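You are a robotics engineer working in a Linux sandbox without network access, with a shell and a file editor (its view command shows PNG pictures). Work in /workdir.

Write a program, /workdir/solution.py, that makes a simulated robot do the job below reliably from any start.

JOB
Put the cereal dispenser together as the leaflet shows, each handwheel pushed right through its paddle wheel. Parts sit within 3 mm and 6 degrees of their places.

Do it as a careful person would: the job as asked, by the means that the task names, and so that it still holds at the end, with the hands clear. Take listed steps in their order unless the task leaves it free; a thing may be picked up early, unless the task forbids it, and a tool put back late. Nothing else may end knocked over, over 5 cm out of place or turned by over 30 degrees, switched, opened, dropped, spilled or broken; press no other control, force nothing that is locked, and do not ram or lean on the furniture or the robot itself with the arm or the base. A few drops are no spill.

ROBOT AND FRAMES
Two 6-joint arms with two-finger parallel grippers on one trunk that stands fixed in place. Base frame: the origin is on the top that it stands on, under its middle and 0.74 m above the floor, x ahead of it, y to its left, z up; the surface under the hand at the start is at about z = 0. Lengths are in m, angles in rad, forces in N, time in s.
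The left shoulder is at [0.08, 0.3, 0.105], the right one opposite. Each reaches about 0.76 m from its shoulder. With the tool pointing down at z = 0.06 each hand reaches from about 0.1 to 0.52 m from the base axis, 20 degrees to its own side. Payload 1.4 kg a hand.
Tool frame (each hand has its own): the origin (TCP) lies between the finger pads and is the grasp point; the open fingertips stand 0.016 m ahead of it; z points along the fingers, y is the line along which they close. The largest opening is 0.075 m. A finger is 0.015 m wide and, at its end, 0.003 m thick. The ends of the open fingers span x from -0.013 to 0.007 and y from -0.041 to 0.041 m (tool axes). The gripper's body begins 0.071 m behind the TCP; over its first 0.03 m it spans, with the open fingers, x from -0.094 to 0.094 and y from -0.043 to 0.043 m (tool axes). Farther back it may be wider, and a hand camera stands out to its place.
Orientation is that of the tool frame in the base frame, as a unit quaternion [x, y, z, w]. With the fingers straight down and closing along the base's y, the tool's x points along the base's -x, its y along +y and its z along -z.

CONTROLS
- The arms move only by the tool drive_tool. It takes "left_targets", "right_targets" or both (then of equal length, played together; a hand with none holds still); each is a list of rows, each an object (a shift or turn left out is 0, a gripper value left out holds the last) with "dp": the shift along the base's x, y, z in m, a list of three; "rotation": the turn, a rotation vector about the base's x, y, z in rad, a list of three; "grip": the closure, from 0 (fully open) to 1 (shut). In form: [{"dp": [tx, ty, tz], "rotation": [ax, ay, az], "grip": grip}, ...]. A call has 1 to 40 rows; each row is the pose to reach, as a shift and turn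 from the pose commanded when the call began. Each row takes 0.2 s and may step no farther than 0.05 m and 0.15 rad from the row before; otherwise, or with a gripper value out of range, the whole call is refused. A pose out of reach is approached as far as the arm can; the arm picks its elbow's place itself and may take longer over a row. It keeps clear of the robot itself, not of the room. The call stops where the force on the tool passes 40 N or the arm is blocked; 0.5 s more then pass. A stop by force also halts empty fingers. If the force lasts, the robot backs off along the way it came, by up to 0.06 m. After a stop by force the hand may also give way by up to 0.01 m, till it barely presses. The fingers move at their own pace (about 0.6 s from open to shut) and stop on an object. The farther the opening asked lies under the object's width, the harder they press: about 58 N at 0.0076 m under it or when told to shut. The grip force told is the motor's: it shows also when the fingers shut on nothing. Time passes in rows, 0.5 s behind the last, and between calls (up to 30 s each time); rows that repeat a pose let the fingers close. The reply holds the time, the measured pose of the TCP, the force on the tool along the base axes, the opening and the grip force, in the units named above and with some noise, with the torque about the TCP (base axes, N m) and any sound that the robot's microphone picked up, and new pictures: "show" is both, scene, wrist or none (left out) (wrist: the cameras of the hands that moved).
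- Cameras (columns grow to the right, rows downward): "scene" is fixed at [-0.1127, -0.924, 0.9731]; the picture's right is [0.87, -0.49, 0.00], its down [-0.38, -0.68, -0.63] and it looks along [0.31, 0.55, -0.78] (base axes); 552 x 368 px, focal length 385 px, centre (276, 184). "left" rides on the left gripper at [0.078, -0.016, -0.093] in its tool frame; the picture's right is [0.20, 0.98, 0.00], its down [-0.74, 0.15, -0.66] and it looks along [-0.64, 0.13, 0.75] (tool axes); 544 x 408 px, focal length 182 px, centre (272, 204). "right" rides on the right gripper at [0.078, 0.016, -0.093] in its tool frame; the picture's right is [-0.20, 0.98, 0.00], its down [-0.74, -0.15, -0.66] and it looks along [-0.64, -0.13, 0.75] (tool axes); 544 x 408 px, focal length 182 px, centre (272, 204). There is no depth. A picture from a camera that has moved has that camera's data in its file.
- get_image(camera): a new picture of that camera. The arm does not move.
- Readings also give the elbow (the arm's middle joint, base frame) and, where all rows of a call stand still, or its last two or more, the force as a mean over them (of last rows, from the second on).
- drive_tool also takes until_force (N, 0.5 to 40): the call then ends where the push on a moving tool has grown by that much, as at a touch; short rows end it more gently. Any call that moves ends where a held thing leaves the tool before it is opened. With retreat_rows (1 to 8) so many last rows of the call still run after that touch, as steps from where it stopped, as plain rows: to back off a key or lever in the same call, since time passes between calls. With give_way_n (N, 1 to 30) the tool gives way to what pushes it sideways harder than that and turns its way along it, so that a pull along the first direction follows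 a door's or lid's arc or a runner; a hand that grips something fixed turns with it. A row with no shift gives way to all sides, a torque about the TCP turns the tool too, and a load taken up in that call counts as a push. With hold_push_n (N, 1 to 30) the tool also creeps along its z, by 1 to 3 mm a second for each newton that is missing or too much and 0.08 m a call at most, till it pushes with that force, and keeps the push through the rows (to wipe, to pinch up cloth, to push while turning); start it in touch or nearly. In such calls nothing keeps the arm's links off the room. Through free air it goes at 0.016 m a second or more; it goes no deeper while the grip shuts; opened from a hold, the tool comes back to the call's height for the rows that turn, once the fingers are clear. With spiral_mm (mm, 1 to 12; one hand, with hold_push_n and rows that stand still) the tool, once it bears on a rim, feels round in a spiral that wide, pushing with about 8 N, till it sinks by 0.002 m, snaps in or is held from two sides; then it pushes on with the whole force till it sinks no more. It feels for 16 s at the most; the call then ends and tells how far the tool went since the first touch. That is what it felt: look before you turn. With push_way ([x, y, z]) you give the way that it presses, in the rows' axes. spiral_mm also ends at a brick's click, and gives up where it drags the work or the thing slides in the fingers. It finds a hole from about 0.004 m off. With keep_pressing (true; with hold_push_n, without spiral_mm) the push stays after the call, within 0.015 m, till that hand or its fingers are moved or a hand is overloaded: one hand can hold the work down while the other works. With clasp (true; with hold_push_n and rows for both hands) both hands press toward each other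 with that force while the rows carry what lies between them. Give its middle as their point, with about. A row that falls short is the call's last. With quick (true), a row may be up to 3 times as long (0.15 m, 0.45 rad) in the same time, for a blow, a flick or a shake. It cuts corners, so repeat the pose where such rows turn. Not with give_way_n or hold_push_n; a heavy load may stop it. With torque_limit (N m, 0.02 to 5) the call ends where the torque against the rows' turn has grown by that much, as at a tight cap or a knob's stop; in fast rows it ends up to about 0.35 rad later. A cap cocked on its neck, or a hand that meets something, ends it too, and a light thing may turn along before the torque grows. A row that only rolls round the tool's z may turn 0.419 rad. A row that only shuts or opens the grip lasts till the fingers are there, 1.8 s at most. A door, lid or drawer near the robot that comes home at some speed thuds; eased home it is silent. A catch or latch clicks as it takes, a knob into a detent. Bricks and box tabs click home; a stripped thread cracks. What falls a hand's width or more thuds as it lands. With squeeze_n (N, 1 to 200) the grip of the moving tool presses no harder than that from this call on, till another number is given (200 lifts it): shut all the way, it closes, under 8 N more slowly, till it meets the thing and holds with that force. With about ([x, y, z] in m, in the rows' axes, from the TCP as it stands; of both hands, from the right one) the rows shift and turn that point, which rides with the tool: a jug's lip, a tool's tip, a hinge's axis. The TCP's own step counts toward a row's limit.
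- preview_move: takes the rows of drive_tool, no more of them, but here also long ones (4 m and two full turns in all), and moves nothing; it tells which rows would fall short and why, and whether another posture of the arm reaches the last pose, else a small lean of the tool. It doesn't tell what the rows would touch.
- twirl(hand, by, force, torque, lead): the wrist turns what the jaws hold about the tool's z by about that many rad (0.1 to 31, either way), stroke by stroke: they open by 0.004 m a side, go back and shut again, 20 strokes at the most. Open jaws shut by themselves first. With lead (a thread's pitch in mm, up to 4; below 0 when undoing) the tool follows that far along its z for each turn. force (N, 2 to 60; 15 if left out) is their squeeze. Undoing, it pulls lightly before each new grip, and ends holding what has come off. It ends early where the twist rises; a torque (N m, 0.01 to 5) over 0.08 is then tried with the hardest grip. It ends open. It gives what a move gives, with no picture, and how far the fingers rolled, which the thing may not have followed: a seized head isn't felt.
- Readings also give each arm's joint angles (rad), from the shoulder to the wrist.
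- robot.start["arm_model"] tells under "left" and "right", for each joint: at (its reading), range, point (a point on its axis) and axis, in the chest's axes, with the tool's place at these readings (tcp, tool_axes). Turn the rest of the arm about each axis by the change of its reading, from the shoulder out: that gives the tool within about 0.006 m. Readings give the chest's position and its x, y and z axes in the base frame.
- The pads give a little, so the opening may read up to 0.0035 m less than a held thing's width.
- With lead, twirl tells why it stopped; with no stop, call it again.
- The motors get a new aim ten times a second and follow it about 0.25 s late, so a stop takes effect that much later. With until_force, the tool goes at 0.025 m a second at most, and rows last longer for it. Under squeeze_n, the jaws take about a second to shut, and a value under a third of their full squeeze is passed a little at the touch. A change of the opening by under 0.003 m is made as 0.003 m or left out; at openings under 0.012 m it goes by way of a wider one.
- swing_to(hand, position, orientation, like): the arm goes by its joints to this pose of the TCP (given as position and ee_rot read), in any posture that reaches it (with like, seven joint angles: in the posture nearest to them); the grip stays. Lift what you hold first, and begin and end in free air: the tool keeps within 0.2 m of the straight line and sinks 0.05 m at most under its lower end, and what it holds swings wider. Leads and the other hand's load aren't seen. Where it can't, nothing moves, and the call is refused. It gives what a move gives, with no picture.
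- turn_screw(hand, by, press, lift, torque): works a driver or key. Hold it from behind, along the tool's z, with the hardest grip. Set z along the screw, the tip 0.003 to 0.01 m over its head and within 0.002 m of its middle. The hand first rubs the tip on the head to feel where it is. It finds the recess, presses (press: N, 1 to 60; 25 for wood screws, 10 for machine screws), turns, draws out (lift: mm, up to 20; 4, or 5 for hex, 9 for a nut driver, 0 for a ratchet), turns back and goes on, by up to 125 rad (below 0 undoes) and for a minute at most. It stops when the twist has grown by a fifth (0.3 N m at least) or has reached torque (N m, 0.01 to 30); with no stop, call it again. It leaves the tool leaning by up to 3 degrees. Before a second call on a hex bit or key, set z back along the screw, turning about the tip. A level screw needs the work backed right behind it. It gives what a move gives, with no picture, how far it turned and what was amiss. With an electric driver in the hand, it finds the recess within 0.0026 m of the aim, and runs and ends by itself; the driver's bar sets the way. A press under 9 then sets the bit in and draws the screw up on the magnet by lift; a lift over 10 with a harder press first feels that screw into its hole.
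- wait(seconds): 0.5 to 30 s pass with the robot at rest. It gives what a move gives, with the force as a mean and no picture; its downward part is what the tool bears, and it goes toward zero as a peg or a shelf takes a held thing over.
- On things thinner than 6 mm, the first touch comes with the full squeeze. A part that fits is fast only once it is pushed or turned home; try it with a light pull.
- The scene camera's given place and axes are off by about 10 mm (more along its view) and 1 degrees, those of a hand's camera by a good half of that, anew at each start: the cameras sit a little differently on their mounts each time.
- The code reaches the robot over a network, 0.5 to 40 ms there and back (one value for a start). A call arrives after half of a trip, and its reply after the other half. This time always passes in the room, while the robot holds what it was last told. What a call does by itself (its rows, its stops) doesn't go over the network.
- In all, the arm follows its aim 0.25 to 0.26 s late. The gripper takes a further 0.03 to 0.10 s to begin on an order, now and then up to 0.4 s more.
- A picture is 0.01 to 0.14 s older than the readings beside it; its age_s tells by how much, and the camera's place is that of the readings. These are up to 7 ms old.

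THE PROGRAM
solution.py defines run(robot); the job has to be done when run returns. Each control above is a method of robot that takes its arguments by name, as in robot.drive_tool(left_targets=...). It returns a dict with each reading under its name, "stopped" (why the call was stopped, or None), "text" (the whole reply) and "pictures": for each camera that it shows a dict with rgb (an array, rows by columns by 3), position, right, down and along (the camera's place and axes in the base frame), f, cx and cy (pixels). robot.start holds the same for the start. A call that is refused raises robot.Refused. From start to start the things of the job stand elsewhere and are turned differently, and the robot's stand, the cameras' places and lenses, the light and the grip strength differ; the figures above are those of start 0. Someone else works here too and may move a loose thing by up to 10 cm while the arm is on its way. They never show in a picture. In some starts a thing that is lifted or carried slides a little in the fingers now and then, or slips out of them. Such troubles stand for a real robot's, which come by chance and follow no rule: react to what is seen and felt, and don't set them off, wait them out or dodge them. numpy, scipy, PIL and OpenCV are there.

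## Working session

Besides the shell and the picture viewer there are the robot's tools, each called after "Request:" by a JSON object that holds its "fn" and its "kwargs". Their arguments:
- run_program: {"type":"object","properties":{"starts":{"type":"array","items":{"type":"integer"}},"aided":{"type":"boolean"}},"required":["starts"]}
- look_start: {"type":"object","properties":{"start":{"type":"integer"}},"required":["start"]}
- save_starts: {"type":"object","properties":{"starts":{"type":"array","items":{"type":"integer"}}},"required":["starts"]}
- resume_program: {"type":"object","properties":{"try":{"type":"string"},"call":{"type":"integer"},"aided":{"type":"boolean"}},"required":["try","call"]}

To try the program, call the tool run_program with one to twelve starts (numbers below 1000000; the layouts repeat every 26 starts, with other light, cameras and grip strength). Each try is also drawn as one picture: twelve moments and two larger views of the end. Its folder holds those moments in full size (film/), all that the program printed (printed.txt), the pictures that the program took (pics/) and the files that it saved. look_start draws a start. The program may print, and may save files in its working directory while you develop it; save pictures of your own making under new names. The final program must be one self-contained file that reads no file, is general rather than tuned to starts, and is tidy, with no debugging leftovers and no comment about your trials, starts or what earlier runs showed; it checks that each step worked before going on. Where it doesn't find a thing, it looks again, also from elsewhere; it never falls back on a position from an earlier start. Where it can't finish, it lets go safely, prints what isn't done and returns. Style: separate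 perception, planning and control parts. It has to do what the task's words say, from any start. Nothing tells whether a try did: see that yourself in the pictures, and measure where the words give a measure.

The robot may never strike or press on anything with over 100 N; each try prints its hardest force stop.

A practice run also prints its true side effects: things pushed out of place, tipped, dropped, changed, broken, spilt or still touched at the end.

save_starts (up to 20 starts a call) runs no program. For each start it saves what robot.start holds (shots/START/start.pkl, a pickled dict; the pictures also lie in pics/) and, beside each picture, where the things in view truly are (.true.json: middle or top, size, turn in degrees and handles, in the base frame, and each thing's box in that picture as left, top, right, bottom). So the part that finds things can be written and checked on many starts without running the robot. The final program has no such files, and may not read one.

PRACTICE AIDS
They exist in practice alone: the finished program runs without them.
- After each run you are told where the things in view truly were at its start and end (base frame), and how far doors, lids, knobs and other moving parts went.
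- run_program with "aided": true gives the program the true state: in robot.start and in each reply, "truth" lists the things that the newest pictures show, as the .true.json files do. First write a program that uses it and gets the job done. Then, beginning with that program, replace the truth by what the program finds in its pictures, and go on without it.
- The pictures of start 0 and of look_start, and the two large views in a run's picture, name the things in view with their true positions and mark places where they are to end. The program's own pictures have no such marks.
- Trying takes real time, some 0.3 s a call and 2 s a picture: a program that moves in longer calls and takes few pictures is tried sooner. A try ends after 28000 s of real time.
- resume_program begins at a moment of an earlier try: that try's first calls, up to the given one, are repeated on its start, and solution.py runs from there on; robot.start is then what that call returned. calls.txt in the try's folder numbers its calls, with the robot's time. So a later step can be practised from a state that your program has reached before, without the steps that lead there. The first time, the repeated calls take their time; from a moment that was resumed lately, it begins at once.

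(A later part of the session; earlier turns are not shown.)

Request:
{"fn": "run_program", "kwargs": {"starts": [271,303,304,305,306,307,309,310,311,312,313,314], "aided": true}}

```text
start 271: the program ran to its end; ended at 1460 s after 710 calls; force stops 0; side effects: none; picture: runs/058_start271/film.png
truly, at the start (base frame, m): dispenser stand middle [0.212, -0.204, 0.065], turned -95.0 degrees; crumb tray middle [0.162, -0.656, 0.01], turned -2.0 degrees; dispenser bridge middle [0.286, 0.292, 0.006], turned -21.0 degrees; dispenser chute middle [0.166, -0.004, 0.033], turned -111.0 degrees; paddle wheel middle [0.279, 0.014, 0.019], turned -100.0 degrees; orange handwheel middle [0.217, 0.162, 0.017], turned -90.0 degrees; cereal hopper middle [0.414, -0.05, 0.065], turned -89.0 degrees; orange hopper lid middle [0.381, 0.12, 0.016], turned -116.0 degrees; dispenser chute middle [0.123, -0.422, 0.033], turned -109.0 degrees; paddle wheel middle [0.219, -0.49, 0.019], turned -93.0 degrees; green handwheel middle [0.217, -0.562, 0.017], turned -90.0 degrees; cereal hopper middle [0.437, -0.297, 0.065], turned -84.0 degrees; green hopper lid middle [0.342, -0.445, 0.016], turned -57.0 degrees; dispenser leaflet middle [0.588, 0.128, 0.133], turned -89.0 degrees
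truly, at the end (base frame, m): dispenser stand middle [0.285, -0.194, 0.065], turned -88.0 degrees; crumb tray middle [0.286, -0.194, 0.026], turned 93.0 degrees; dispenser bridge middle [0.286, -0.193, 0.116], turned -88.0 degrees; dispenser chute middle [0.283, -0.133, 0.139], turned -87.0 degrees; paddle wheel middle [0.283, -0.133, 0.157], turned -87.0 degrees; orange handwheel middle [0.272, -0.134, 0.157], turned -92.0 degrees; cereal hopper middle [0.283, -0.133, 0.231], turned -86.0 degrees; orange hopper lid middle [0.284, -0.133, 0.305], turned -86.0 degrees; dispenser chute middle [0.289, -0.254, 0.139], turned -87.0 degrees; paddle wheel middle [0.289, -0.254, 0.157], turned -87.0 degrees; green handwheel middle [0.278, -0.254, 0.157], turned -87.0 degrees; cereal hopper middle [0.289, -0.253, 0.231], turned -87.0 degrees; green hopper lid middle [0.29, -0.253, 0.305], turned -87.0 degrees
The dispenser is put together.

start 303: the program ran to its end; ended at 1019 s after 505 calls; force stops 0; side effects: none; picture: runs/058_start303/film.png
truly, at the start (base frame, m): dispenser stand middle [0.241, -0.305, 0.065], turned -94.0 degrees; crumb tray middle [0.187, -0.758, 0.01], turned -3.0 degrees; dispenser bridge middle [0.313, 0.204, 0.006], turned 2.0 degrees; dispenser chute middle [0.144, -0.101, 0.033], turned -69.0 degrees; paddle wheel middle [0.225, -0.007, 0.019], turned -90.0 degrees; orange handwheel middle [0.217, 0.062, 0.017], turned -90.0 degrees; cereal hopper middle [0.352, -0.071, 0.065], turned -88.0 degrees; orange hopper lid middle [0.343, 0.048, 0.016], turned -86.0 degrees; dispenser chute middle [0.113, -0.444, 0.033], turned -111.0 degrees; paddle wheel middle [0.185, -0.576, 0.019], turned -91.0 degrees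; green handwheel middle [0.217, -0.662, 0.017], turned -90.0 degrees; cereal hopper middle [0.393, -0.513, 0.065], turned -63.0 degrees; green hopper lid middle [0.384, -0.661, 0.016], turned -102.0 degrees; dispenser leaflet middle [0.585, 0.127, 0.133], turned -87.0 degrees; card deck middle [0.585, 0.62, 0.01], turned -83.0 degrees
truly, at the end (base frame, m): dispenser stand middle [0.33, -0.301, 0.065], turned -99.0 degrees; crumb tray middle [0.33, -0.301, 0.026], turned -99.0 degrees; dispenser bridge middle [0.331, -0.301, 0.116], turned 81.0 degrees; dispenser chute middle [0.34, -0.243, 0.139], turned -98.0 degrees; orange handwheel middle [0.329, -0.241, 0.157], turned -108.0 degrees; cereal hopper middle [0.339, -0.243, 0.231], turned -99.0 degrees; orange hopper lid middle [0.34, -0.243, 0.305], turned -99.0 degrees; dispenser chute middle [0.322, -0.361, 0.139], turned -99.0 degrees; paddle wheel middle [0.323, -0.36, 0.157], turned -99.0 degrees; green handwheel middle [0.312, -0.359, 0.157], turned -99.0 degrees; cereal hopper middle [0.322, -0.361, 0.231], turned -99.0 degrees; green hopper lid middle [0.322, -0.361, 0.305], turned -99.0 degrees
The dispenser is put together.

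start 304: the program ran to its end; ended at 1044 s after 524 calls; force stops 0; side effects: none; picture: runs/058_start304/film.png
truly, at the start (base frame, m): dispenser stand middle [0.203, -0.202, 0.065], turned -98.0 degrees; crumb tray middle [0.317, -0.671, 0.01], turned 14.0 degrees; dispenser bridge middle [0.301, 0.292, 0.006], turned -8.0 degrees; dispenser chute middle [0.216, 0.002, 0.033], turned -92.0 degrees; paddle wheel middle [0.266, 0.076, 0.019], turned -74.0 degrees; orange handwheel middle [0.217, 0.162, 0.017], turned -90.0 degrees; cereal hopper middle [0.371, -0.081, 0.065], turned -100.0 degrees; orange hopper lid middle [0.383, 0.119, 0.016], turned -78.0 degrees; dispenser chute middle [0.214, -0.409, 0.033], turned -102.0 degrees; paddle wheel middle [0.109, -0.444, 0.019], turned -113.0 degrees; green handwheel middle [0.217, -0.562, 0.017], turned -90.0 degrees; cereal hopper middle [0.41, -0.337, 0.065], turned -87.0 degrees; green hopper lid middle [0.343, -0.516, 0.016], turned -58.0 degrees; dispenser leaflet middle [0.59, 0.103, 0.133], turned -95.0 degrees
truly, at the end (base frame, m): dispenser stand middle [0.295, -0.216, 0.065], turned -96.0 degrees; crumb tray middle [0.295, -0.216, 0.026], turned 85.0 degrees; dispenser bridge middle [0.295, -0.216, 0.116], turned 84.0 degrees; dispenser chute middle [0.302, -0.156, 0.139], turned -95.0 degrees; paddle wheel middle [0.302, -0.156, 0.157], turned -95.0 degrees; orange handwheel middle [0.291, -0.155, 0.157], turned -101.0 degrees; cereal hopper middle [0.302, -0.156, 0.231], turned -95.0 degrees; orange hopper lid middle [0.302, -0.157, 0.305], turned -95.0 degrees; dispenser chute middle [0.29, -0.276, 0.139], turned -97.0 degrees; paddle wheel middle [0.29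, -0.277, 0.157], turned -96.0 degrees; green handwheel middle [0.279, -0.275, 0.157], turned -96.0 degrees; cereal hopper middle [0.29, -0.276, 0.231], turned -98.0 degrees; green hopper lid middle [0.29, -0.276, 0.305], turned -8.0 degrees
The dispenser is put together.

start 305: the program ran to its end; ended at 1271 s after 648 calls; force stops 0; side effects: none; picture: runs/058_start305/film.png
truly, at the start (base frame, m): dispenser stand middle [0.218, -0.192, 0.065], turned -88.0 degrees; crumb tray middle [0.272, -0.694, 0.01], turned -27.0 degrees; dispenser bridge middle [0.282, 0.272, 0.006], turned 7.0 degrees; dispenser chute middle [0.2, 0.014, 0.033], turned -97.0 degrees; paddle wheel middle [0.137, 0.1, 0.019], turned -86.0 degrees; orange handwheel middle [0.217, 0.162, 0.017], turned -90.0 degrees; cereal hopper middle [0.364, -0.02, 0.065], turned -81.0 degrees; orange hopper lid middle [0.392, 0.125, 0.016], turned -86.0 degrees; dispenser chute middle [0.248, -0.392, 0.033], turned -82.0 degrees; paddle wheel middle [0.163, -0.395, 0.019], turned -77.0 degrees; green handwheel middle [0.217, -0.562, 0.017], turned -90.0 degrees; cereal hopper middle [0.371, -0.38, 0.065], turned -107.0 degrees; green hopper lid middle [0.356, -0.518, 0.016], turned -79.0 degrees; dispenser leaflet middle [0.585, 0.17, 0.133], turned -86.0 degrees
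truly, at the end (base frame, m): dispenser stand middle [0.301, -0.161, 0.065], turned -92.0 degrees; crumb tray middle [0.301, -0.162, 0.026], turned 88.0 degrees; dispenser bridge middle [0.302, -0.161, 0.116], turned -92.0 degrees; dispenser chute middle [0.304, -0.102, 0.139], turned -92.0 degrees; paddle wheel middle [0.304, -0.102, 0.157], turned -92.0 degrees; orange handwheel middle [0.293, -0.102, 0.157], turned -92.0 degrees; cereal hopper middle [0.093, -0.516, 0.065], turned 157.0 degrees; orange hopper lid middle [0.392, 0.125, 0.016], turned -86.0 degrees; dispenser chute middle [0.406, -0.274, 0.029], turned -170.0 degrees; paddle wheel middle [0.488, -0.368, 0.019], turned -19.0 degrees; cereal hopper middle [0.371, -0.38, 0.065], turned -107.0 degrees; green hopper lid middle [0.356, -0.518, 0.016], turned -79.0 degrees
Not done, or not in its place: green handwheel, hopper, hopper, orange lid, green lid.

start 306: the program ran to its end; ended at 1256 s after 600 calls; force stops 0; side effects: none; picture: runs/058_start306/film.png
truly, at the start (base frame, m): dispenser stand middle [0.271, -0.292, 0.065], turned -88.0 degrees; crumb tray middle [0.269, -0.801, 0.01], turned 37.0 degrees; dispenser bridge middle [0.308, 0.178, 0.006], turned 6.0 degrees; dispenser chute middle [0.143, -0.145, 0.033], turned -90.0 degrees; paddle wheel middle [0.11, -0.012, 0.019], turned -58.0 degrees; orange handwheel middle [0.217, 0.062, 0.017], turned -90.0 degrees; cereal hopper middle [0.316, -0.077, 0.065], turned -86.0 degrees; orange hopper lid middle [0.385, 0.044, 0.016], turned -92.0 degrees; dispenser chute middle [0.14, -0.403, 0.033], turned -69.0 degrees; paddle wheel middle [0.175, -0.554, 0.019], turned -89.0 degrees; green handwheel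 middle [0.217, -0.662, 0.017], turned -90.0 degrees; cereal hopper middle [0.412, -0.465, 0.065], turned -90.0 degrees; green hopper lid middle [0.418, -0.618, 0.016], turned -116.0 degrees; dispenser leaflet middle [0.592, 0.012, 0.133], turned -87.0 degrees; card deck middle [0.585, 0.62, 0.01], turned -83.0 degrees
truly, at the end (base frame, m): dispenser stand middle [0.33, -0.231, 0.065], turned -93.0 degrees; crumb tray middle [0.33, -0.231, 0.026], turned 87.0 degrees; dispenser bridge middle [0.331, -0.231, 0.116], turned 87.0 degrees; dispenser chute middle [0.334, -0.171, 0.139], turned -93.0 degrees; paddle wheel middle [0.335, -0.171, 0.157], turned -93.0 degrees; orange handwheel middle [0.324, -0.17, 0.157], turned 92.0 degrees; cereal hopper middle [0.335, -0.172, 0.231], turned -93.0 degrees; orange hopper lid middle [0.336, -0.171, 0.305], turned -93.0 degrees; dispenser chute middle [0.328, -0.291, 0.139], turned -93.0 degrees; paddle wheel middle [0.328, -0.291, 0.157], turned -94.0 degrees; green handwheel middle [0.317, -0.29, 0.157], turned -94.0 degrees; cereal hopper middle [0.328, -0.292, 0.231], turned -94.0 degrees; green hopper lid middle [0.329, -0.291, 0.305], turned -93.0 degrees
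The dispenser is put together.

start 307: the program ran to its end; ended at 1034 s after 516 calls; force stops 0; side effects: none; picture: runs/058_start307/film.png
truly, at the start (base frame, m): dispenser stand middle [0.237, -0.205, 0.065], turned -85.0 degrees; crumb tray middle [0.152, -0.697, 0.01], turned 16.0 degrees; dispenser bridge middle [0.328, 0.289, 0.006], turned -21.0 degrees; dispenser chute middle [0.152, -0.001, 0.033], turned -117.0 degrees; paddle wheel middle [0.103, 0.086, 0.019], turned -107.0 degrees; orange handwheel middle [0.217, 0.162, 0.017], turned -90.0 degrees; cereal hopper middle [0.392, 0.004, 0.065], turned -59.0 degrees; orange hopper lid middle [0.33, 0.14, 0.016], turned -91.0 degrees; dispenser chute middle [0.137, -0.418, 0.033], turned -72.0 degrees; paddle wheel middle [0.156, -0.499, 0.019], turned -107.0 degrees; green handwheel middle [0.217, -0.562, 0.017], turned -90.0 degrees; cereal hopper middle [0.447, -0.335, 0.065], turned -99.0 degrees; green hopper lid middle [0.367, -0.503, 0.016], turned -69.0 degrees; dispenser leaflet middle [0.598, 0.132, 0.133], turned -88.0 degrees
truly, at the end (base frame, m): dispenser stand middle [0.296, -0.195, 0.065], turned -80.0 degrees; crumb tray middle [0.296, -0.195, 0.026], turned -80.0 degrees; dispenser bridge middle [0.296, -0.195, 0.116], turned -80.0 degrees; dispenser chute middle [0.286, -0.136, 0.139], turned -82.0 degrees; paddle wheel middle [0.286, -0.135, 0.157], turned 98.0 degrees; orange handwheel middle [0.276, -0.137, 0.157], turned 103.0 degrees; cereal hopper middle [0.286, -0.136, 0.231], turned -83.0 degrees; orange hopper lid middle [0.287, -0.136, 0.305], turned -83.0 degrees; dispenser chute middle [0.306, -0.254, 0.139], turned -79.0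 degrees; paddle wheel middle [0.306, -0.254, 0.157], turned -80.0 degrees; green handwheel middle [0.296, -0.256, 0.157], turned -80.0 degrees; cereal hopper middle [0.307, -0.253, 0.231], turned -79.0 degrees; green hopper lid middle [0.307, -0.254, 0.305], turned 11.0 degrees
The dispenser is put together.

start 309: the program ran to its end; ended at 1192 s after 578 calls; force stops 0; side effects: none; picture: runs/058_start309/film.png
truly, at the start (base frame, m): dispenser stand middle [0.205, -0.201, 0.065], turned -84.0 degrees; crumb tray middle [0.374, -0.677, 0.01], turned 12.0 degrees; dispenser bridge middle [0.28, 0.289, 0.006], turned -10.0 degrees; dispenser chute middle [0.236, 0.001, 0.033], turned -78.0 degrees; paddle wheel middle [0.149, -0.006, 0.019], turned -72.0 degrees; orange handwheel middle [0.217, 0.162, 0.017], turned -90.0 degrees; cereal hopper middle [0.369, -0.091, 0.065], turned -86.0 degrees; orange hopper lid middle [0.386, 0.044, 0.016], turned -117.0 degrees; dispenser chute middle [0.159, -0.402, 0.033], turned -91.0 degrees; paddle wheel middle [0.22, -0.494, 0.019], turned -113.0 degrees; green handwheel middle [0.217, -0.562, 0.017], turned -90.0 degrees; cereal hopper middle [0.371, -0.298, 0.065], turned -102.0 degrees; green hopper lid middle [0.352, -0.45, 0.016], turned -93.0 degrees; dispenser leaflet middle [0.583, 0.108, 0.133], turned -88.0 degrees
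truly, at the end (base frame, m): dispenser stand middle [0.286, -0.182, 0.065], turned -83.0 degrees; crumb tray middle [0.286, -0.181, 0.029], turned 97.0 degrees; dispenser bridge middle [0.287, -0.182, 0.116], turned -83.0 degrees; dispenser chute middle [0.28, -0.123, 0.139], turned -85.0 degrees; paddle wheel middle [0.28, -0.123, 0.157], turned -85.0 degrees; orange handwheel middle [0.269, -0.124, 0.157], turned -90.0 degrees; cereal hopper middle [0.28, -0.122, 0.231], turned -85.0 degrees; orange hopper lid middle [0.281, -0.122, 0.305], turned -85.0 degrees; dispenser chute middle [0.294, -0.242, 0.139], turned -83.0 degrees; paddle wheel middle [0.294, -0.242, 0.157], turned -83.0 degrees; green handwheel middle [0.284, -0.243, 0.157], turned -82.0 degrees; cereal hopper middle [0.295, -0.242, 0.231], turned -83.0 degrees; green hopper lid middle [0.295, -0.241, 0.305], turned -83.0 degrees
The dispenser is put together.

start 310: the program ran to its end; ended at 1124 s after 572 calls; force stops 0; side effects: none; picture: runs/058_start310/film.png
truly, at the start (base frame, m): dispenser stand middle [0.28, -0.201, 0.065], turned -84.0 degrees; crumb tray middle [0.181, -0.677, 0.01], turned -19.0 degrees; dispenser bridge middle [0.313, 0.282, 0.006], turned -5.0 degrees; dispenser chute middle [0.149, -0.043, 0.033], turned -86.0 degrees; paddle wheel middle [0.204, 0.096, 0.019], turned -75.0 degrees; orange handwheel middle [0.217, 0.162, 0.017], turned -90.0 degrees; cereal hopper middle [0.323, 0.011, 0.065], turned -92.0 degrees; orange hopper lid middle [0.37, 0.163, 0.016], turned -96.0 degrees; dispenser chute middle [0.146, -0.433, 0.033], turned -113.0 degrees; paddle wheel middle [0.23, -0.407, 0.019], turned -91.0 degrees;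 green handwheel middle [0.217, -0.562, 0.017], turned -90.0 degrees; cereal hopper middle [0.345, -0.415, 0.065], turned -83.0 degrees; green hopper lid middle [0.403, -0.547, 0.016], turned -94.0 degrees; dispenser leaflet middle [0.581, 0.11, 0.133], turned -87.0 degrees
truly, at the end (base frame, m): dispenser stand middle [0.289, -0.198, 0.065], turned -88.0 degrees; crumb tray middle [0.289, -0.198, 0.026], turned 93.0 degrees; dispenser bridge middle [0.29, -0.198, 0.116], turned 92.0 degrees; dispenser chute middle [0.288, -0.139, 0.139], turned -88.0 degrees; paddle wheel middle [0.288, -0.139, 0.157], turned -88.0 degrees; orange handwheel middle [0.277, -0.139, 0.157], turned -89.0 degrees; cereal hopper middle [0.288, -0.139, 0.231], turned -87.0 degrees; orange hopper lid middle [0.288, -0.14, 0.305], turned -87.0 degrees; dispenser chute middle [0.292, -0.258, 0.139], turned -88.0 degrees; paddle wheel middle [0.293, -0.258, 0.157], turned -87.0 degrees; green handwheel middle [0.282, -0.259, 0.157], turned -86.0 degrees; cereal hopper middle [0.292, -0.259, 0.231], turned -88.0 degrees; green hopper lid middle [0.292, -0.259, 0.305], turned -89.0 degrees
The dispenser is put together.

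start 311: the program ran to its end; ended at 876 s after 429 calls; force stops 0; side effects: none; picture: runs/058_start311/film.png
truly, at the start (base frame, m): dispenser stand middle [0.278, -0.298, 0.065], turned -80.0 degrees; crumb tray middle [0.226, -0.789, 0.01], turned 25.0 degrees; dispenser bridge middle [0.313, 0.207, 0.006], turned -10.0 degrees; dispenser chute middle [0.193, -0.093, 0.033], turned -123.0 degrees; paddle wheel middle [0.201, -0.001, 0.019], turned -100.0 degrees; orange handwheel middle [0.217, 0.062, 0.017], turned -90.0 degrees; cereal hopper middle [0.359, -0.078, 0.065], turned -99.0 degrees; orange hopper lid middle [0.353, 0.071, 0.016], turned -95.0 degrees; dispenser chute middle [0.146, -0.367, 0.033], turned -87.0 degrees; paddle wheel middle [0.13, -0.58, 0.019], turned -54.0 degrees; green handwheel middle [0.217, -0.662, 0.017], turned -90.0 degrees; cereal hopper middle [0.319, -0.521, 0.065], turned -96.0 degrees; green hopper lid middle [0.417, -0.656, 0.016], turned -115.0 degrees; dispenser leaflet middle [0.613, 0.073, 0.133], turned -90.0 degrees; card deck middle [0.585, 0.62, 0.01], turned -83.0 degrees
truly, at the end (base frame, m): dispenser stand middle [0.316, -0.3, 0.065], turned -86.0 degrees; crumb tray middle [0.316, -0.3, 0.026], turned -86.0 degrees; dispenser bridge middle [0.317, -0.301, 0.116], turned -86.0 degrees; dispenser chute middle [0.313, -0.241, 0.139], turned -85.0 degrees; paddle wheel middle [0.314, -0.241, 0.157], turned -86.0 degrees; orange handwheel middle [0.302, -0.241, 0.157], turned -92.0 degrees; cereal hopper middle [0.313, -0.241, 0.231], turned -84.0 degrees; orange hopper lid middle [0.314, -0.241, 0.305], turned -174.0 degrees; dispenser chute middle [0.321, -0.361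, 0.139], turned -86.0 degrees; paddle wheel middle [0.322, -0.361, 0.157], turned 93.0 degrees; green handwheel middle [0.311, -0.362, 0.157], turned -86.0 degrees; cereal hopper middle [0.322, -0.361, 0.231], turned 3.0 degrees; green hopper lid middle [0.322, -0.361, 0.305], turned -87.0 degrees
The dispenser is put together.

start 312: the program ran to its end; ended at 1119 s after 560 calls; force stops 0; side effects: none; picture: runs/058_start312/film.png
truly, at the start (base frame, m): dispenser stand middle [0.274, -0.309, 0.065], turned -90.0 degrees; crumb tray middle [0.34, -0.752, 0.01], turned 3.0 degrees; dispenser bridge middle [0.278, 0.175, 0.006], turned -12.0 degrees; dispenser chute middle [0.095, -0.132, 0.033], turned -93.0 degrees; paddle wheel middle [0.121, -0.037, 0.019], turned -99.0 degrees; orange handwheel middle [0.217, 0.062, 0.017], turned -90.0 degrees; cereal hopper middle [0.371, -0.089, 0.065], turned -103.0 degrees; orange hopper lid middle [0.34, 0.041, 0.016], turned -88.0 degrees; dispenser chute middle [0.136, -0.48, 0.033], turned -67.0 degrees; paddle wheel middle [0.18, -0.593, 0.019], turned -53.0 degrees; green handwheel middle [0.217, -0.662, 0.017], turned -90.0 degrees; cereal hopper middle [0.436, -0.412, 0.065], turned -97.0 degrees; green hopper lid middle [0.396, -0.609, 0.016], turned -84.0 degrees; dispenser leaflet middle [0.581, 0.105, 0.133], turned -86.0 degrees; card deck middle [0.585, 0.62, 0.01], turned -83.0 degrees
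truly, at the end (base frame, m): dispenser stand middle [0.299, -0.223, 0.065], turned -90.0 degrees; crumb tray middle [0.3, -0.222, 0.026], turned 90.0 degrees; dispenser bridge middle [0.3, -0.223, 0.116], turned 90.0 degrees; dispenser chute middle [0.3, -0.162, 0.139], turned 89.0 degrees; paddle wheel middle [0.299, -0.162, 0.157], turned 89.0 degrees; orange handwheel middle [0.289, -0.162, 0.157], turned -96.0 degrees; cereal hopper middle [0.3, -0.162, 0.231], turned 179.0 degrees; orange hopper lid middle [0.301, -0.162, 0.305], turned -91.0 degrees; dispenser chute middle [0.3, -0.282, 0.139], turned -90.0 degrees; paddle wheel middle [0.3, -0.282, 0.157], turned 90.0 degrees; green handwheel middle [0.289, -0.282, 0.157], turned -89.0 degrees; cereal hopper middle [0.3, -0.282, 0.231], turned -91.0 degrees; green hopper lid middle [0.301, -0.281, 0.305], turned -1.0 degrees
The dispenser is put together.

start 313: the program ran to its end; ended at 1119 s after 530 calls; force stops 0; side effects: none; picture: runs/058_start313/film.png
truly, at the start (base frame, m): dispenser stand middle [0.254, -0.199, 0.065], turned -82.0 degrees; crumb tray middle [0.265, -0.661, 0.01], turned -3.0 degrees; dispenser bridge middle [0.281, 0.29, 0.006], turned -19.0 degrees; dispenser chute middle [0.133, 0.01, 0.033], turned -100.0 degrees; paddle wheel middle [0.296, 0.053, 0.019], turned -99.0 degrees; orange handwheel middle [0.217, 0.162, 0.017], turned -90.0 degrees; cereal hopper middle [0.394, 0.025, 0.065], turned -87.0 degrees; orange hopper lid middle [0.33, 0.142, 0.016], turned -90.0 degrees; dispenser chute middle [0.166, -0.41, 0.033], turned -77.0 degrees; paddle wheel middle [0.135, -0.484, 0.019], turned -95.0 degrees; green handwheel middle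 [0.217, -0.562, 0.017], turned -90.0 degrees; cereal hopper middle [0.431, -0.319, 0.065], turned -114.0 degrees; green hopper lid middle [0.403, -0.465, 0.016], turned -101.0 degrees; dispenser leaflet middle [0.584, 0.126, 0.133], turned -93.0 degrees
truly, at the end (base frame, m): dispenser stand middle [0.268, -0.15, 0.065], turned -82.0 degrees; crumb tray middle [0.268, -0.15, 0.026], turned 99.0 degrees; dispenser bridge middle [0.269, -0.149, 0.116], turned -82.0 degrees; dispenser chute middle [0.26, -0.09, 0.139], turned -83.0 degrees; paddle wheel middle [0.259, -0.089, 0.157], turned -83.0 degrees; orange handwheel middle [0.249, -0.09, 0.157], turned -85.0 degrees; cereal hopper middle [0.261, -0.09, 0.231], turned -83.0 degrees; orange hopper lid middle [0.261, -0.089, 0.305], turned -83.0 degrees; dispenser chute middle [0.278, -0.208, 0.139], turned -82.0 degrees; green handwheel middle [0.268, -0.21, 0.157], turned -81.0 degrees; cereal hopper middle [0.278, -0.208, 0.231], turned -171.0 degrees; green hopper lid middle [0.279, -0.208, 0.305], turned -81.0 degrees
The dispenser is put together.

start 314: the program ran to its end; ended at 1211 s after 581 calls; force stops 0; side effects: none; picture: runs/058_start314/film.png
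truly, at the start (base frame, m): dispenser stand middle [0.222, -0.207, 0.065], turned -90.0 degrees; crumb tray middle [0.249, -0.678, 0.01], turned 18.0 degrees; dispenser bridge middle [0.322, 0.276, 0.006], turned 7.0 degrees; dispenser chute middle [0.099, -0.047, 0.033], turned -71.0 degrees; paddle wheel middle [0.268, 0.072, 0.019], turned -74.0 degrees; orange handwheel middle [0.217, 0.162, 0.017], turned -90.0 degrees; cereal hopper middle [0.362, -0.082, 0.065], turned -74.0 degrees; orange hopper lid middle [0.37, 0.087, 0.016], turned -91.0 degrees; dispenser chute middle [0.179, -0.405, 0.033], turned -105.0 degrees; paddle wheel middle [0.139, -0.49, 0.019], turned -68.0 degrees; green handwheel middle [0.217, -0.562, 0.017], turned -90.0 degrees; cereal hopper middle [0.382, -0.385, 0.065], turned -123.0 degrees; green hopper lid middle [0.33, -0.542, 0.016], turned -90.0 degrees; dispenser leaflet middle [0.596, 0.16, 0.133], turned -92.0 degrees
truly, at the end (base frame, m): dispenser stand middle [0.262, -0.119, 0.065], turned -80.0 degrees; crumb tray middle [0.262, -0.12, 0.026], turned 101.0 degrees; dispenser bridge middle [0.262, -0.12, 0.116], turned -80.0 degrees; dispenser chute middle [0.252, -0.061, 0.139], turned -81.0 degrees; paddle wheel middle [0.251, -0.06, 0.157], turned 100.0 degrees; orange handwheel middle [0.241, -0.062, 0.157], turned -81.0 degrees; cereal hopper middle [0.252, -0.061, 0.231], turned -81.0 degrees; orange hopper lid middle [0.251, -0.061, 0.305], turned -171.0 degrees; dispenser chute middle [0.273, -0.179, 0.139], turned -79.0 degrees; paddle wheel middle [0.272, -0.179, 0.157], turned -79.0 degrees; green handwheel middle [0.262, -0.181, 0.157], turned -79.0 degrees; cereal hopper middle [0.272, -0.18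, 0.231], turned -79.0 degrees; green hopper lid middle [0.273, -0.18, 0.305], turned 10.0 degrees
The dispenser is put together.
```

```bash
cd /workdir; tools/sm 058 | cut -c1-260
```

```text
== 058_start271 710  1459 
 ho>R ho>R st>R st>R trR ch>R br>L brR chR chR pwR pwR ohL ghR hoR hoR 
  !490 the hopper does not go in x3
  ho>R hoR olR glR FIN
  END tr1.0/2.85 br1.4 ch1.0 ch1.9 pawh1.0 pawh1.9 orha0.8 grha1.1 ho1.0 ho2.1 orli1.5 grli3.0
The dispenser is put together.
== 058_start303 505  1019 
 ch>R st>R trR br>L brR chR chR pwR pwR ohL ghR hoR hoR olR glR FIN
  END tr0.0 br1.0 ch1.4 ch1.6 pawh119.4 pawh2.4 orha0.9 grha1.5 ho1.3 ho1.6 orli1.4 grli1.6
The dispenser is put together.
== 058_start304 524  1044 
 ho>R st>R st>R st>R st>R trR br>L brR chR chR pwR pwR ohL ghR hoR hoR olR glR FIN
  END tr0.0 br0.0 ch0.8 ch1.3 pawh0.8 pawh1.8 orha0.3 grha0.6 ho0.8 ho1.3 orli1.0 grli1.3
The dispenser is put together.
== 058_start305 648  1271 
 ho>R st>R trR br>L brR chR chR pwR pwR ohL gh>R ghR 
  !371 the green handwheel is not in its place
  !377 the right arm does not reach there
  gh>R ghL 
  !441 the green handwheel is not in its place x3
  !543 the left arm does not reach there x51
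  !644 too many attempts have failed
  END tr1.0 br1.0 ch1.3 ch119.1 pawh1.3 pawh119.1 orha1.3 grha224.9/9.00 ho493.8/9.00 ho240.9/9.00 orli377.5/9.00 grli418.4/9.00
Not done, or not in its place: green handwheel, hopper, hopper, orange lid, green lid.
== 058_start306 600  1256 
 ho>R st>R st>R trR brR chR chR pw>R pwR pwR ohL ghR hoR hoR olR glR FIN
  END tr0.0 br1.0 ch0.9 ch1.1 pawh1.9 pawh1.1 orha1.2 grha0.5 ho2.1 ho1.6 orli2.9 grli2.1
The dispenser is put together.
== 058_start307 516  1034 
 ch>R ho>R ch>R br>L st>R trR brR chR chR pwR pwR ohL ghR hoR ho>R hoR olR glR FIN
  END tr0.0 br0.0 ch0.4 ch0.4 pawh1.0 pawh0.4 orha0.8 grha0.4 ho0.4 ho1.3 orli1.4 grli0.6
The dispenser is put together.
== 058_start309 578  1192 
 ho>R ho>R st>R trR br>L brR chL chR pw>R pwR pwR ohL gh>R ghR ho>R hoR hoR olR glR 
  !501 the right arm stopped in row 6 (right hand): the held thing left the tool; the commanded pose is now
  glR FIN
  END tr3.2 br1.0 ch1.4 ch0.8 pawh1.4 pawh0.8 orha0.6 grha0.9 ho1.4 ho1.7 orli2.3 grli1.7
The dispenser is put together.
== 058_start310 572  1124 
 st>R st>R st>R st>R trR ch>R br>L brR chR chR pwR ho>R pwR ohL ghR hoR hoR olR glR FIN
  END tr0.0 br1.0 ch1.5 ch0.9 pawh1.5 pawh1.9 orha0.7 grha1.3 ho1.5 ho1.4 orli2.2 grli1.4
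The dispenser is put together.
== 058_start311 429   876 
 st>R trR br>L brR chR chR pwR pwR ohL ghR hoR hoR olR glR FIN
  END tr0.0 br1.4 ch1.4 ch1.4 pawh2.3 pawh2.1 orha0.4 grha1.7 ho1.4 ho2.1 orli2.3 grli2.1
The dispenser is put together.
== 058_start312 560  1119 
 ho>R st>R trR 
  !131 the tray does not go in
  trR br>L brR chR chR pwR pwR ohL ghR hoR hoR olR glR FIN
  END tr1.4 br1.0 ch1.4 ch1.4 pawh1.0 pawh1.4 orha1.0 grha1.0 ho1.4 ho1.4 orli2.2 grli2.8
The dispenser is put together.
== 058_start313 530  1118 
 st>R trR brL chL chR pwR pwR ohL ghR hoL hoR olR glR FIN
  END tr0.0/1.19 br1.4 ch0.6 ch2.2 pawh1.7 pawh2.2 orha2.1 grha1.9 ho1.5 ho2.2 orli2.1 grli3.0
The dispenser is put together.
== 058_start314 581  1211 
 br>L 
  !27 the bridge has moved
  ho>L st>R trR brL chR ch>R chR pw>L pwR pwR ohL ghR hoL hoR 
  !442 the hopper does not go in
  hoR olL glR FIN
  END tr1.0 br1.0 ch1.1 ch1.1 pawh0.6 pawh1.0 orha0.6 grha1.3 ho1.1 ho1.9 orli1.3 grli2.0
The dispenser is put together.
```

```bash
cd /workdir; grep -n "MOVE\|TROUBLE\|verify" runs/058_start309/log.txt | head -14 | cut -c1-200; echo; grep -n "MOVE\|TROUBLE\|verify\|LOST\|FOUND" runs/058_start305/log.txt | sed -n 18,60p | cut -c1-220
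```

```text
12: 17    30 MOVE hopper right 3.9 [ 0.1  -0.68] [27.  9. 94. 58. 97. 22.] [-91.  13.  89.  56.  89.  -1.] plan 8s
29: 36    74 MOVE hopper right 3.2 [ 0.1  -0.52] [ -9.  -1. 105.  55.  91.   3.] [-89. -25. 123.  62.  97.  22.] plan 0s
46: 55   107 MOVE stand right 0.2 [ 0.3  -0.18] [ 56.  -2. 112.  62.  97.  49.] [47. 12. 97. 62. 96. 38.] plan 0s
61: 85   152 MOVE tray right 1.0 seat [-47.  45.  62.  66.  81. -58.] [ 32.  -8. 130.  53.  81. -64.] plan 4s
95:116   221   verify tr True 1.88
104:120   228 MOVE bridge left 8.4 [0.1 0.1] [  4.  14. 116.  59.  90.  -6.] [ 62.   1. 130.  53.  82.  51.] plan 0s
120:139   267 MOVE bridge right 2.3 seat [73. 33. 87. 59. 79. 84.] [ 10.  -7. 112.  73.  80.  93.] plan 0s
153:168   329   verify br True 0.16
156:168   329 MOVE chute left 1.6 seat [ 53.  -5. 130.  17.  74. -19.] [ 57.  20.  77.  45.  73. -20.] plan 0s
183:194   381   verify ch True 0.05
186:194   381 MOVE chute right 3.9 seat [-42. -28. 138.  61.  83. -41.] [13. -6. 99. 75. 91.  6.] plan 0s
213:220   429   verify ch True 0.31
216:220   429 MOVE paddle wheel right 2.3 [0.14 0.02] [ 66.  16. 104.  58.  90.  47.] [74. 24. 94. 61. 90.  7.] plan 1s
231:236   467 MOVE paddle wheel right 1.4 seat [ 77.  -3. 128.  24.  94.   8.] [ 44. -12. 103.  63. 107.  33.] plan 0s

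322:299   587 MOVE green handwheel right 4.0 [ 0.22 -0.4 ] [-46.  33.  95.  72. 111. -43.] [-44.  16. 121.  69.  78.  21.] plan 1s
339:319   631 MOVE green handwheel right 1.6 seat [-21. -29. 147.  47. 104.  45.] [ -4. -28. 120.  64.  61.   9.] plan 0s
402:365   736   verify grha False 0.00
406:371   744 TROUBLE the green handwheel is not in its place T [  98.9 -139.6   43. ] yaw 60 tilt 180 z [0.0, 0.085] bel [-39. 129. 115.] st [0.301, -0.161]
409:374   748 FOUND green handwheel right [ 162. -256.   42.] T [  98.9 -139.6   43. ] yaw 60 tilt 180 z [0.0, 0.085] bel [ 1.  0. -1.] st [0.301, -0.161]
411:374   748 MOVE green handwheel right 10.1 [ 0.14 -0.04] [ 64.  14. 136.  65. 108. -24.] [ 72. -22. 159.  -9. 102.  29.] plan 4s
414:377   761 TROUBLE the right arm does not reach there T [  98.9 -139.6   43. ] yaw 60 tilt 180 z [0.0, 0.085] bel [ 1.  1. -1.] st [0.301, -0.161]
417:378   761 MOVE green handwheel right 10.2 [ 0.14 -0.04] [-34.   7. 145.  61.  66.  31.] [ 72. -22. 159.  -9. 102.  29.] plan 4s
434:398   814 MOVE green handwheel left 1.6 seat [ 54.  11. 120.  43.  70. 101.] [ 75.  16. 107.  -6.  95. -98.] plan 0s
475:433   897   verify grha False 0.00
479:441   917 TROUBLE the green handwheel is not in its place T [   3.3 -122.    17. ] yaw -25 tilt 90 z [0.0, 0.035] bel [ 58. 111. 141.] st [0.301, -0.161]
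482:444   920 FOUND green handwheel right [ 180. -160.   17.] T [   3.3 -122.    17. ] yaw -25 tilt 90 z [0.0, 0.035] bel [ 0. -1. -0.] st [0.301, -0.161]
487:450   934 FOUND green handwheel left [ 178. -166.   17.] T [   3.3 -122.    17. ] yaw -25 tilt 90 z [0.0, 0.035] bel [ 7. -3. -0.] st [0.301, -0.161]
492:457   954 FOUND green handwheel left [ 237. -190.   17.] T [   3.3 -122.    17. ] yaw -25 tilt 90 z [0.0, 0.035] bel [29. 56.  0.] st [0.301, -0.161]
495:460   965 MOVE green handwheel right 1.9 seat [ 55. -17. 141.  52. 119.  83.] [ 29. -29. 117.  65. 104.  27.] plan 1s
532:492  1026   verify grha False 0.00
536:498  1035 TROUBLE the green handwheel is not in its place T [ 60.1 -88.   19. ] yaw 102 tilt 92 z [0.0, 0.038] bel [  1.  78. 139.] st [0.301, -0.161]
539:501  1038 FOUND green handwheel right [ 214. -218.   17.] T [ 60.1 -88.   19. ] yaw 102 tilt 92 z [0.0, 0.038] bel [ 1. -0. -2.] st [0.301, -0.161]
541:501  1038 MOVE green handwheel right 1.9 seat [ 40. -37. 150.  50. 103.  41.] [ -4. -27. 120.  64.  61.   9.] plan 1s
573:530  1090   verify grha False 0.00
577:536  1098 TROUBLE the green handwheel is not in its place T [  76.5 -185.4   17. ] yaw 261 tilt 90 z [-0.001, 0.035] bel [-16. 175. 141.] st [0.301, -0.161]
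580:539  1101 FOUND green handwheel right [ 117. -233.   17.] T [  76.5 -185.4   17. ] yaw 261 tilt 90 z [-0.001, 0.035] bel [ 1.  0. -0.] st [0.301, -0.161]
582:539  1101 MOVE green handwheel left 5.6 seat [ 75.  40.  74.  41.  66. -15.] [ 68.  20.  88.  20. 102.  73.] plan 1s
585:543  1116 TROUBLE the left arm does not reach there T [  76.5 -185.4   17. ] yaw 261 tilt 90 z [-0.001, 0.035] bel [ 1.  1. -0.] st [0.301, -0.161]
588:544  1116 MOVE green handwheel left 7.1 seat [ 71.  48.  64.  49.  51. -14.] [ 68.  20.  88.  20. 102.  73.] plan 0s
590:545  1118 TROUBLE the left arm does not reach there T [  76.5 -185.4   17. ] yaw 261 tilt 90 z [-0.001, 0.035] bel [ 1.  1. -0.] st [0.301, -0.161]
593:546  1118 MOVE green handwheel left 8.4 seat [ 75.  40.  73.  41.  66. -15.] [ 68.  20.  88.  20. 102.  73.] plan 0s
595:547  1121 TROUBLE the left arm does not reach there T [  76.5 -185.4   17. ] yaw 261 tilt 90 z [-0.001, 0.035] bel [ 1.  1. -0.] st [0.301, -0.161]
598:548  1121 MOVE green handwheel left 9.9 seat [ 71.  48.  64.  49.  51. -14.] [ 68.  20.  88.  20. 102.  73.] plan 0s
600:549  1123 TROUBLE the left arm does not reach there T [  76.5 -185.4   17. ] yaw 261 tilt 90 z [-0.001, 0.035] bel [ 1.  1. -0.] st [0.301, -0.161]
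603:550  1123 MOVE green handwheel left 10.8 seat [ 74.  33.  91.  21.  63. -11.] [ 73.  19.  91.  15. 115.  75.] plan 0s
605:551  1126 TROUBLE the left arm does not reach there T [  76.5 -185.4   17. ] yaw 261 tilt 90 z [-0.001, 0.035] bel [ 1.  1. -0.] st [0.301, -0.161]
608:552  1126 MOVE green handwheel left 12.5 seat [ 71.  48.  64.  49.  51. -14.] [ 68.  20.  88.  20. 102.  73.] plan 0s
610:553  1128 TROUBLE the left arm does not reach there T [  76.5 -185.4   17. ] yaw 261 tilt 90 z [-0.001, 0.035] bel [ 1.  1. -0.] st [0.301, -0.161]
613:554  1128 MOVE green handwheel left 13.4 seat [ 74.  33.  91.  21.  63. -11.] [ 73.  19.  91.  15. 115.  75.] plan 0s
615:555  1130 TROUBLE the left arm does not reach there T [  76.5 -185.4   17. ] yaw 261 tilt 90 z [-0.001, 0.035] bel [ 1.  1. -0.] st [0.301, -0.161]
618:556  1130 MOVE green handwheel left 14.9 seat [ 73.  28. 105.   1.  61.  -7.] [ 77.  20.  93.  12. 128.  77.] plan 0s
620:557  1133 TROUBLE the left arm does not reach there T [  76.5 -185.4   17. ] yaw 261 tilt 90 z [-0.001, 0.035] bel [ 1.  1. -0.] st [0.301, -0.161]
623:558  1133 MOVE green handwheel left 15.4 seat [ 71.  48.  64.  49.  51. -14.] [ 68.  20.  88.  20. 102.  73.] plan 0s
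625:559  1137 TROUBLE the left arm does not reach there T [  76.5 -185.4   17. ] yaw 261 tilt 90 z [-0.001, 0.035] bel [ 1.  1. -0.] st [0.301, -0.161]
628:560  1137 MOVE green handwheel left 16.7 seat [ 75.  40.  73.  41.  66. -15.] [ 68.  20.  88.  20. 102.  73.] plan 0s
630:561  1140 TROUBLE the left arm does not reach there T [  76.5 -185.4   17. ] yaw 261 tilt 90 z [-0.001, 0.035] bel [ 1.  1. -0.] st [0.301, -0.161]
633:562  1140 MOVE green handwheel left 17.8 seat [ 73.  28. 105.   1.  61.  -7.] [ 77.  20.  93.  12. 128.  77.] plan 0s
```

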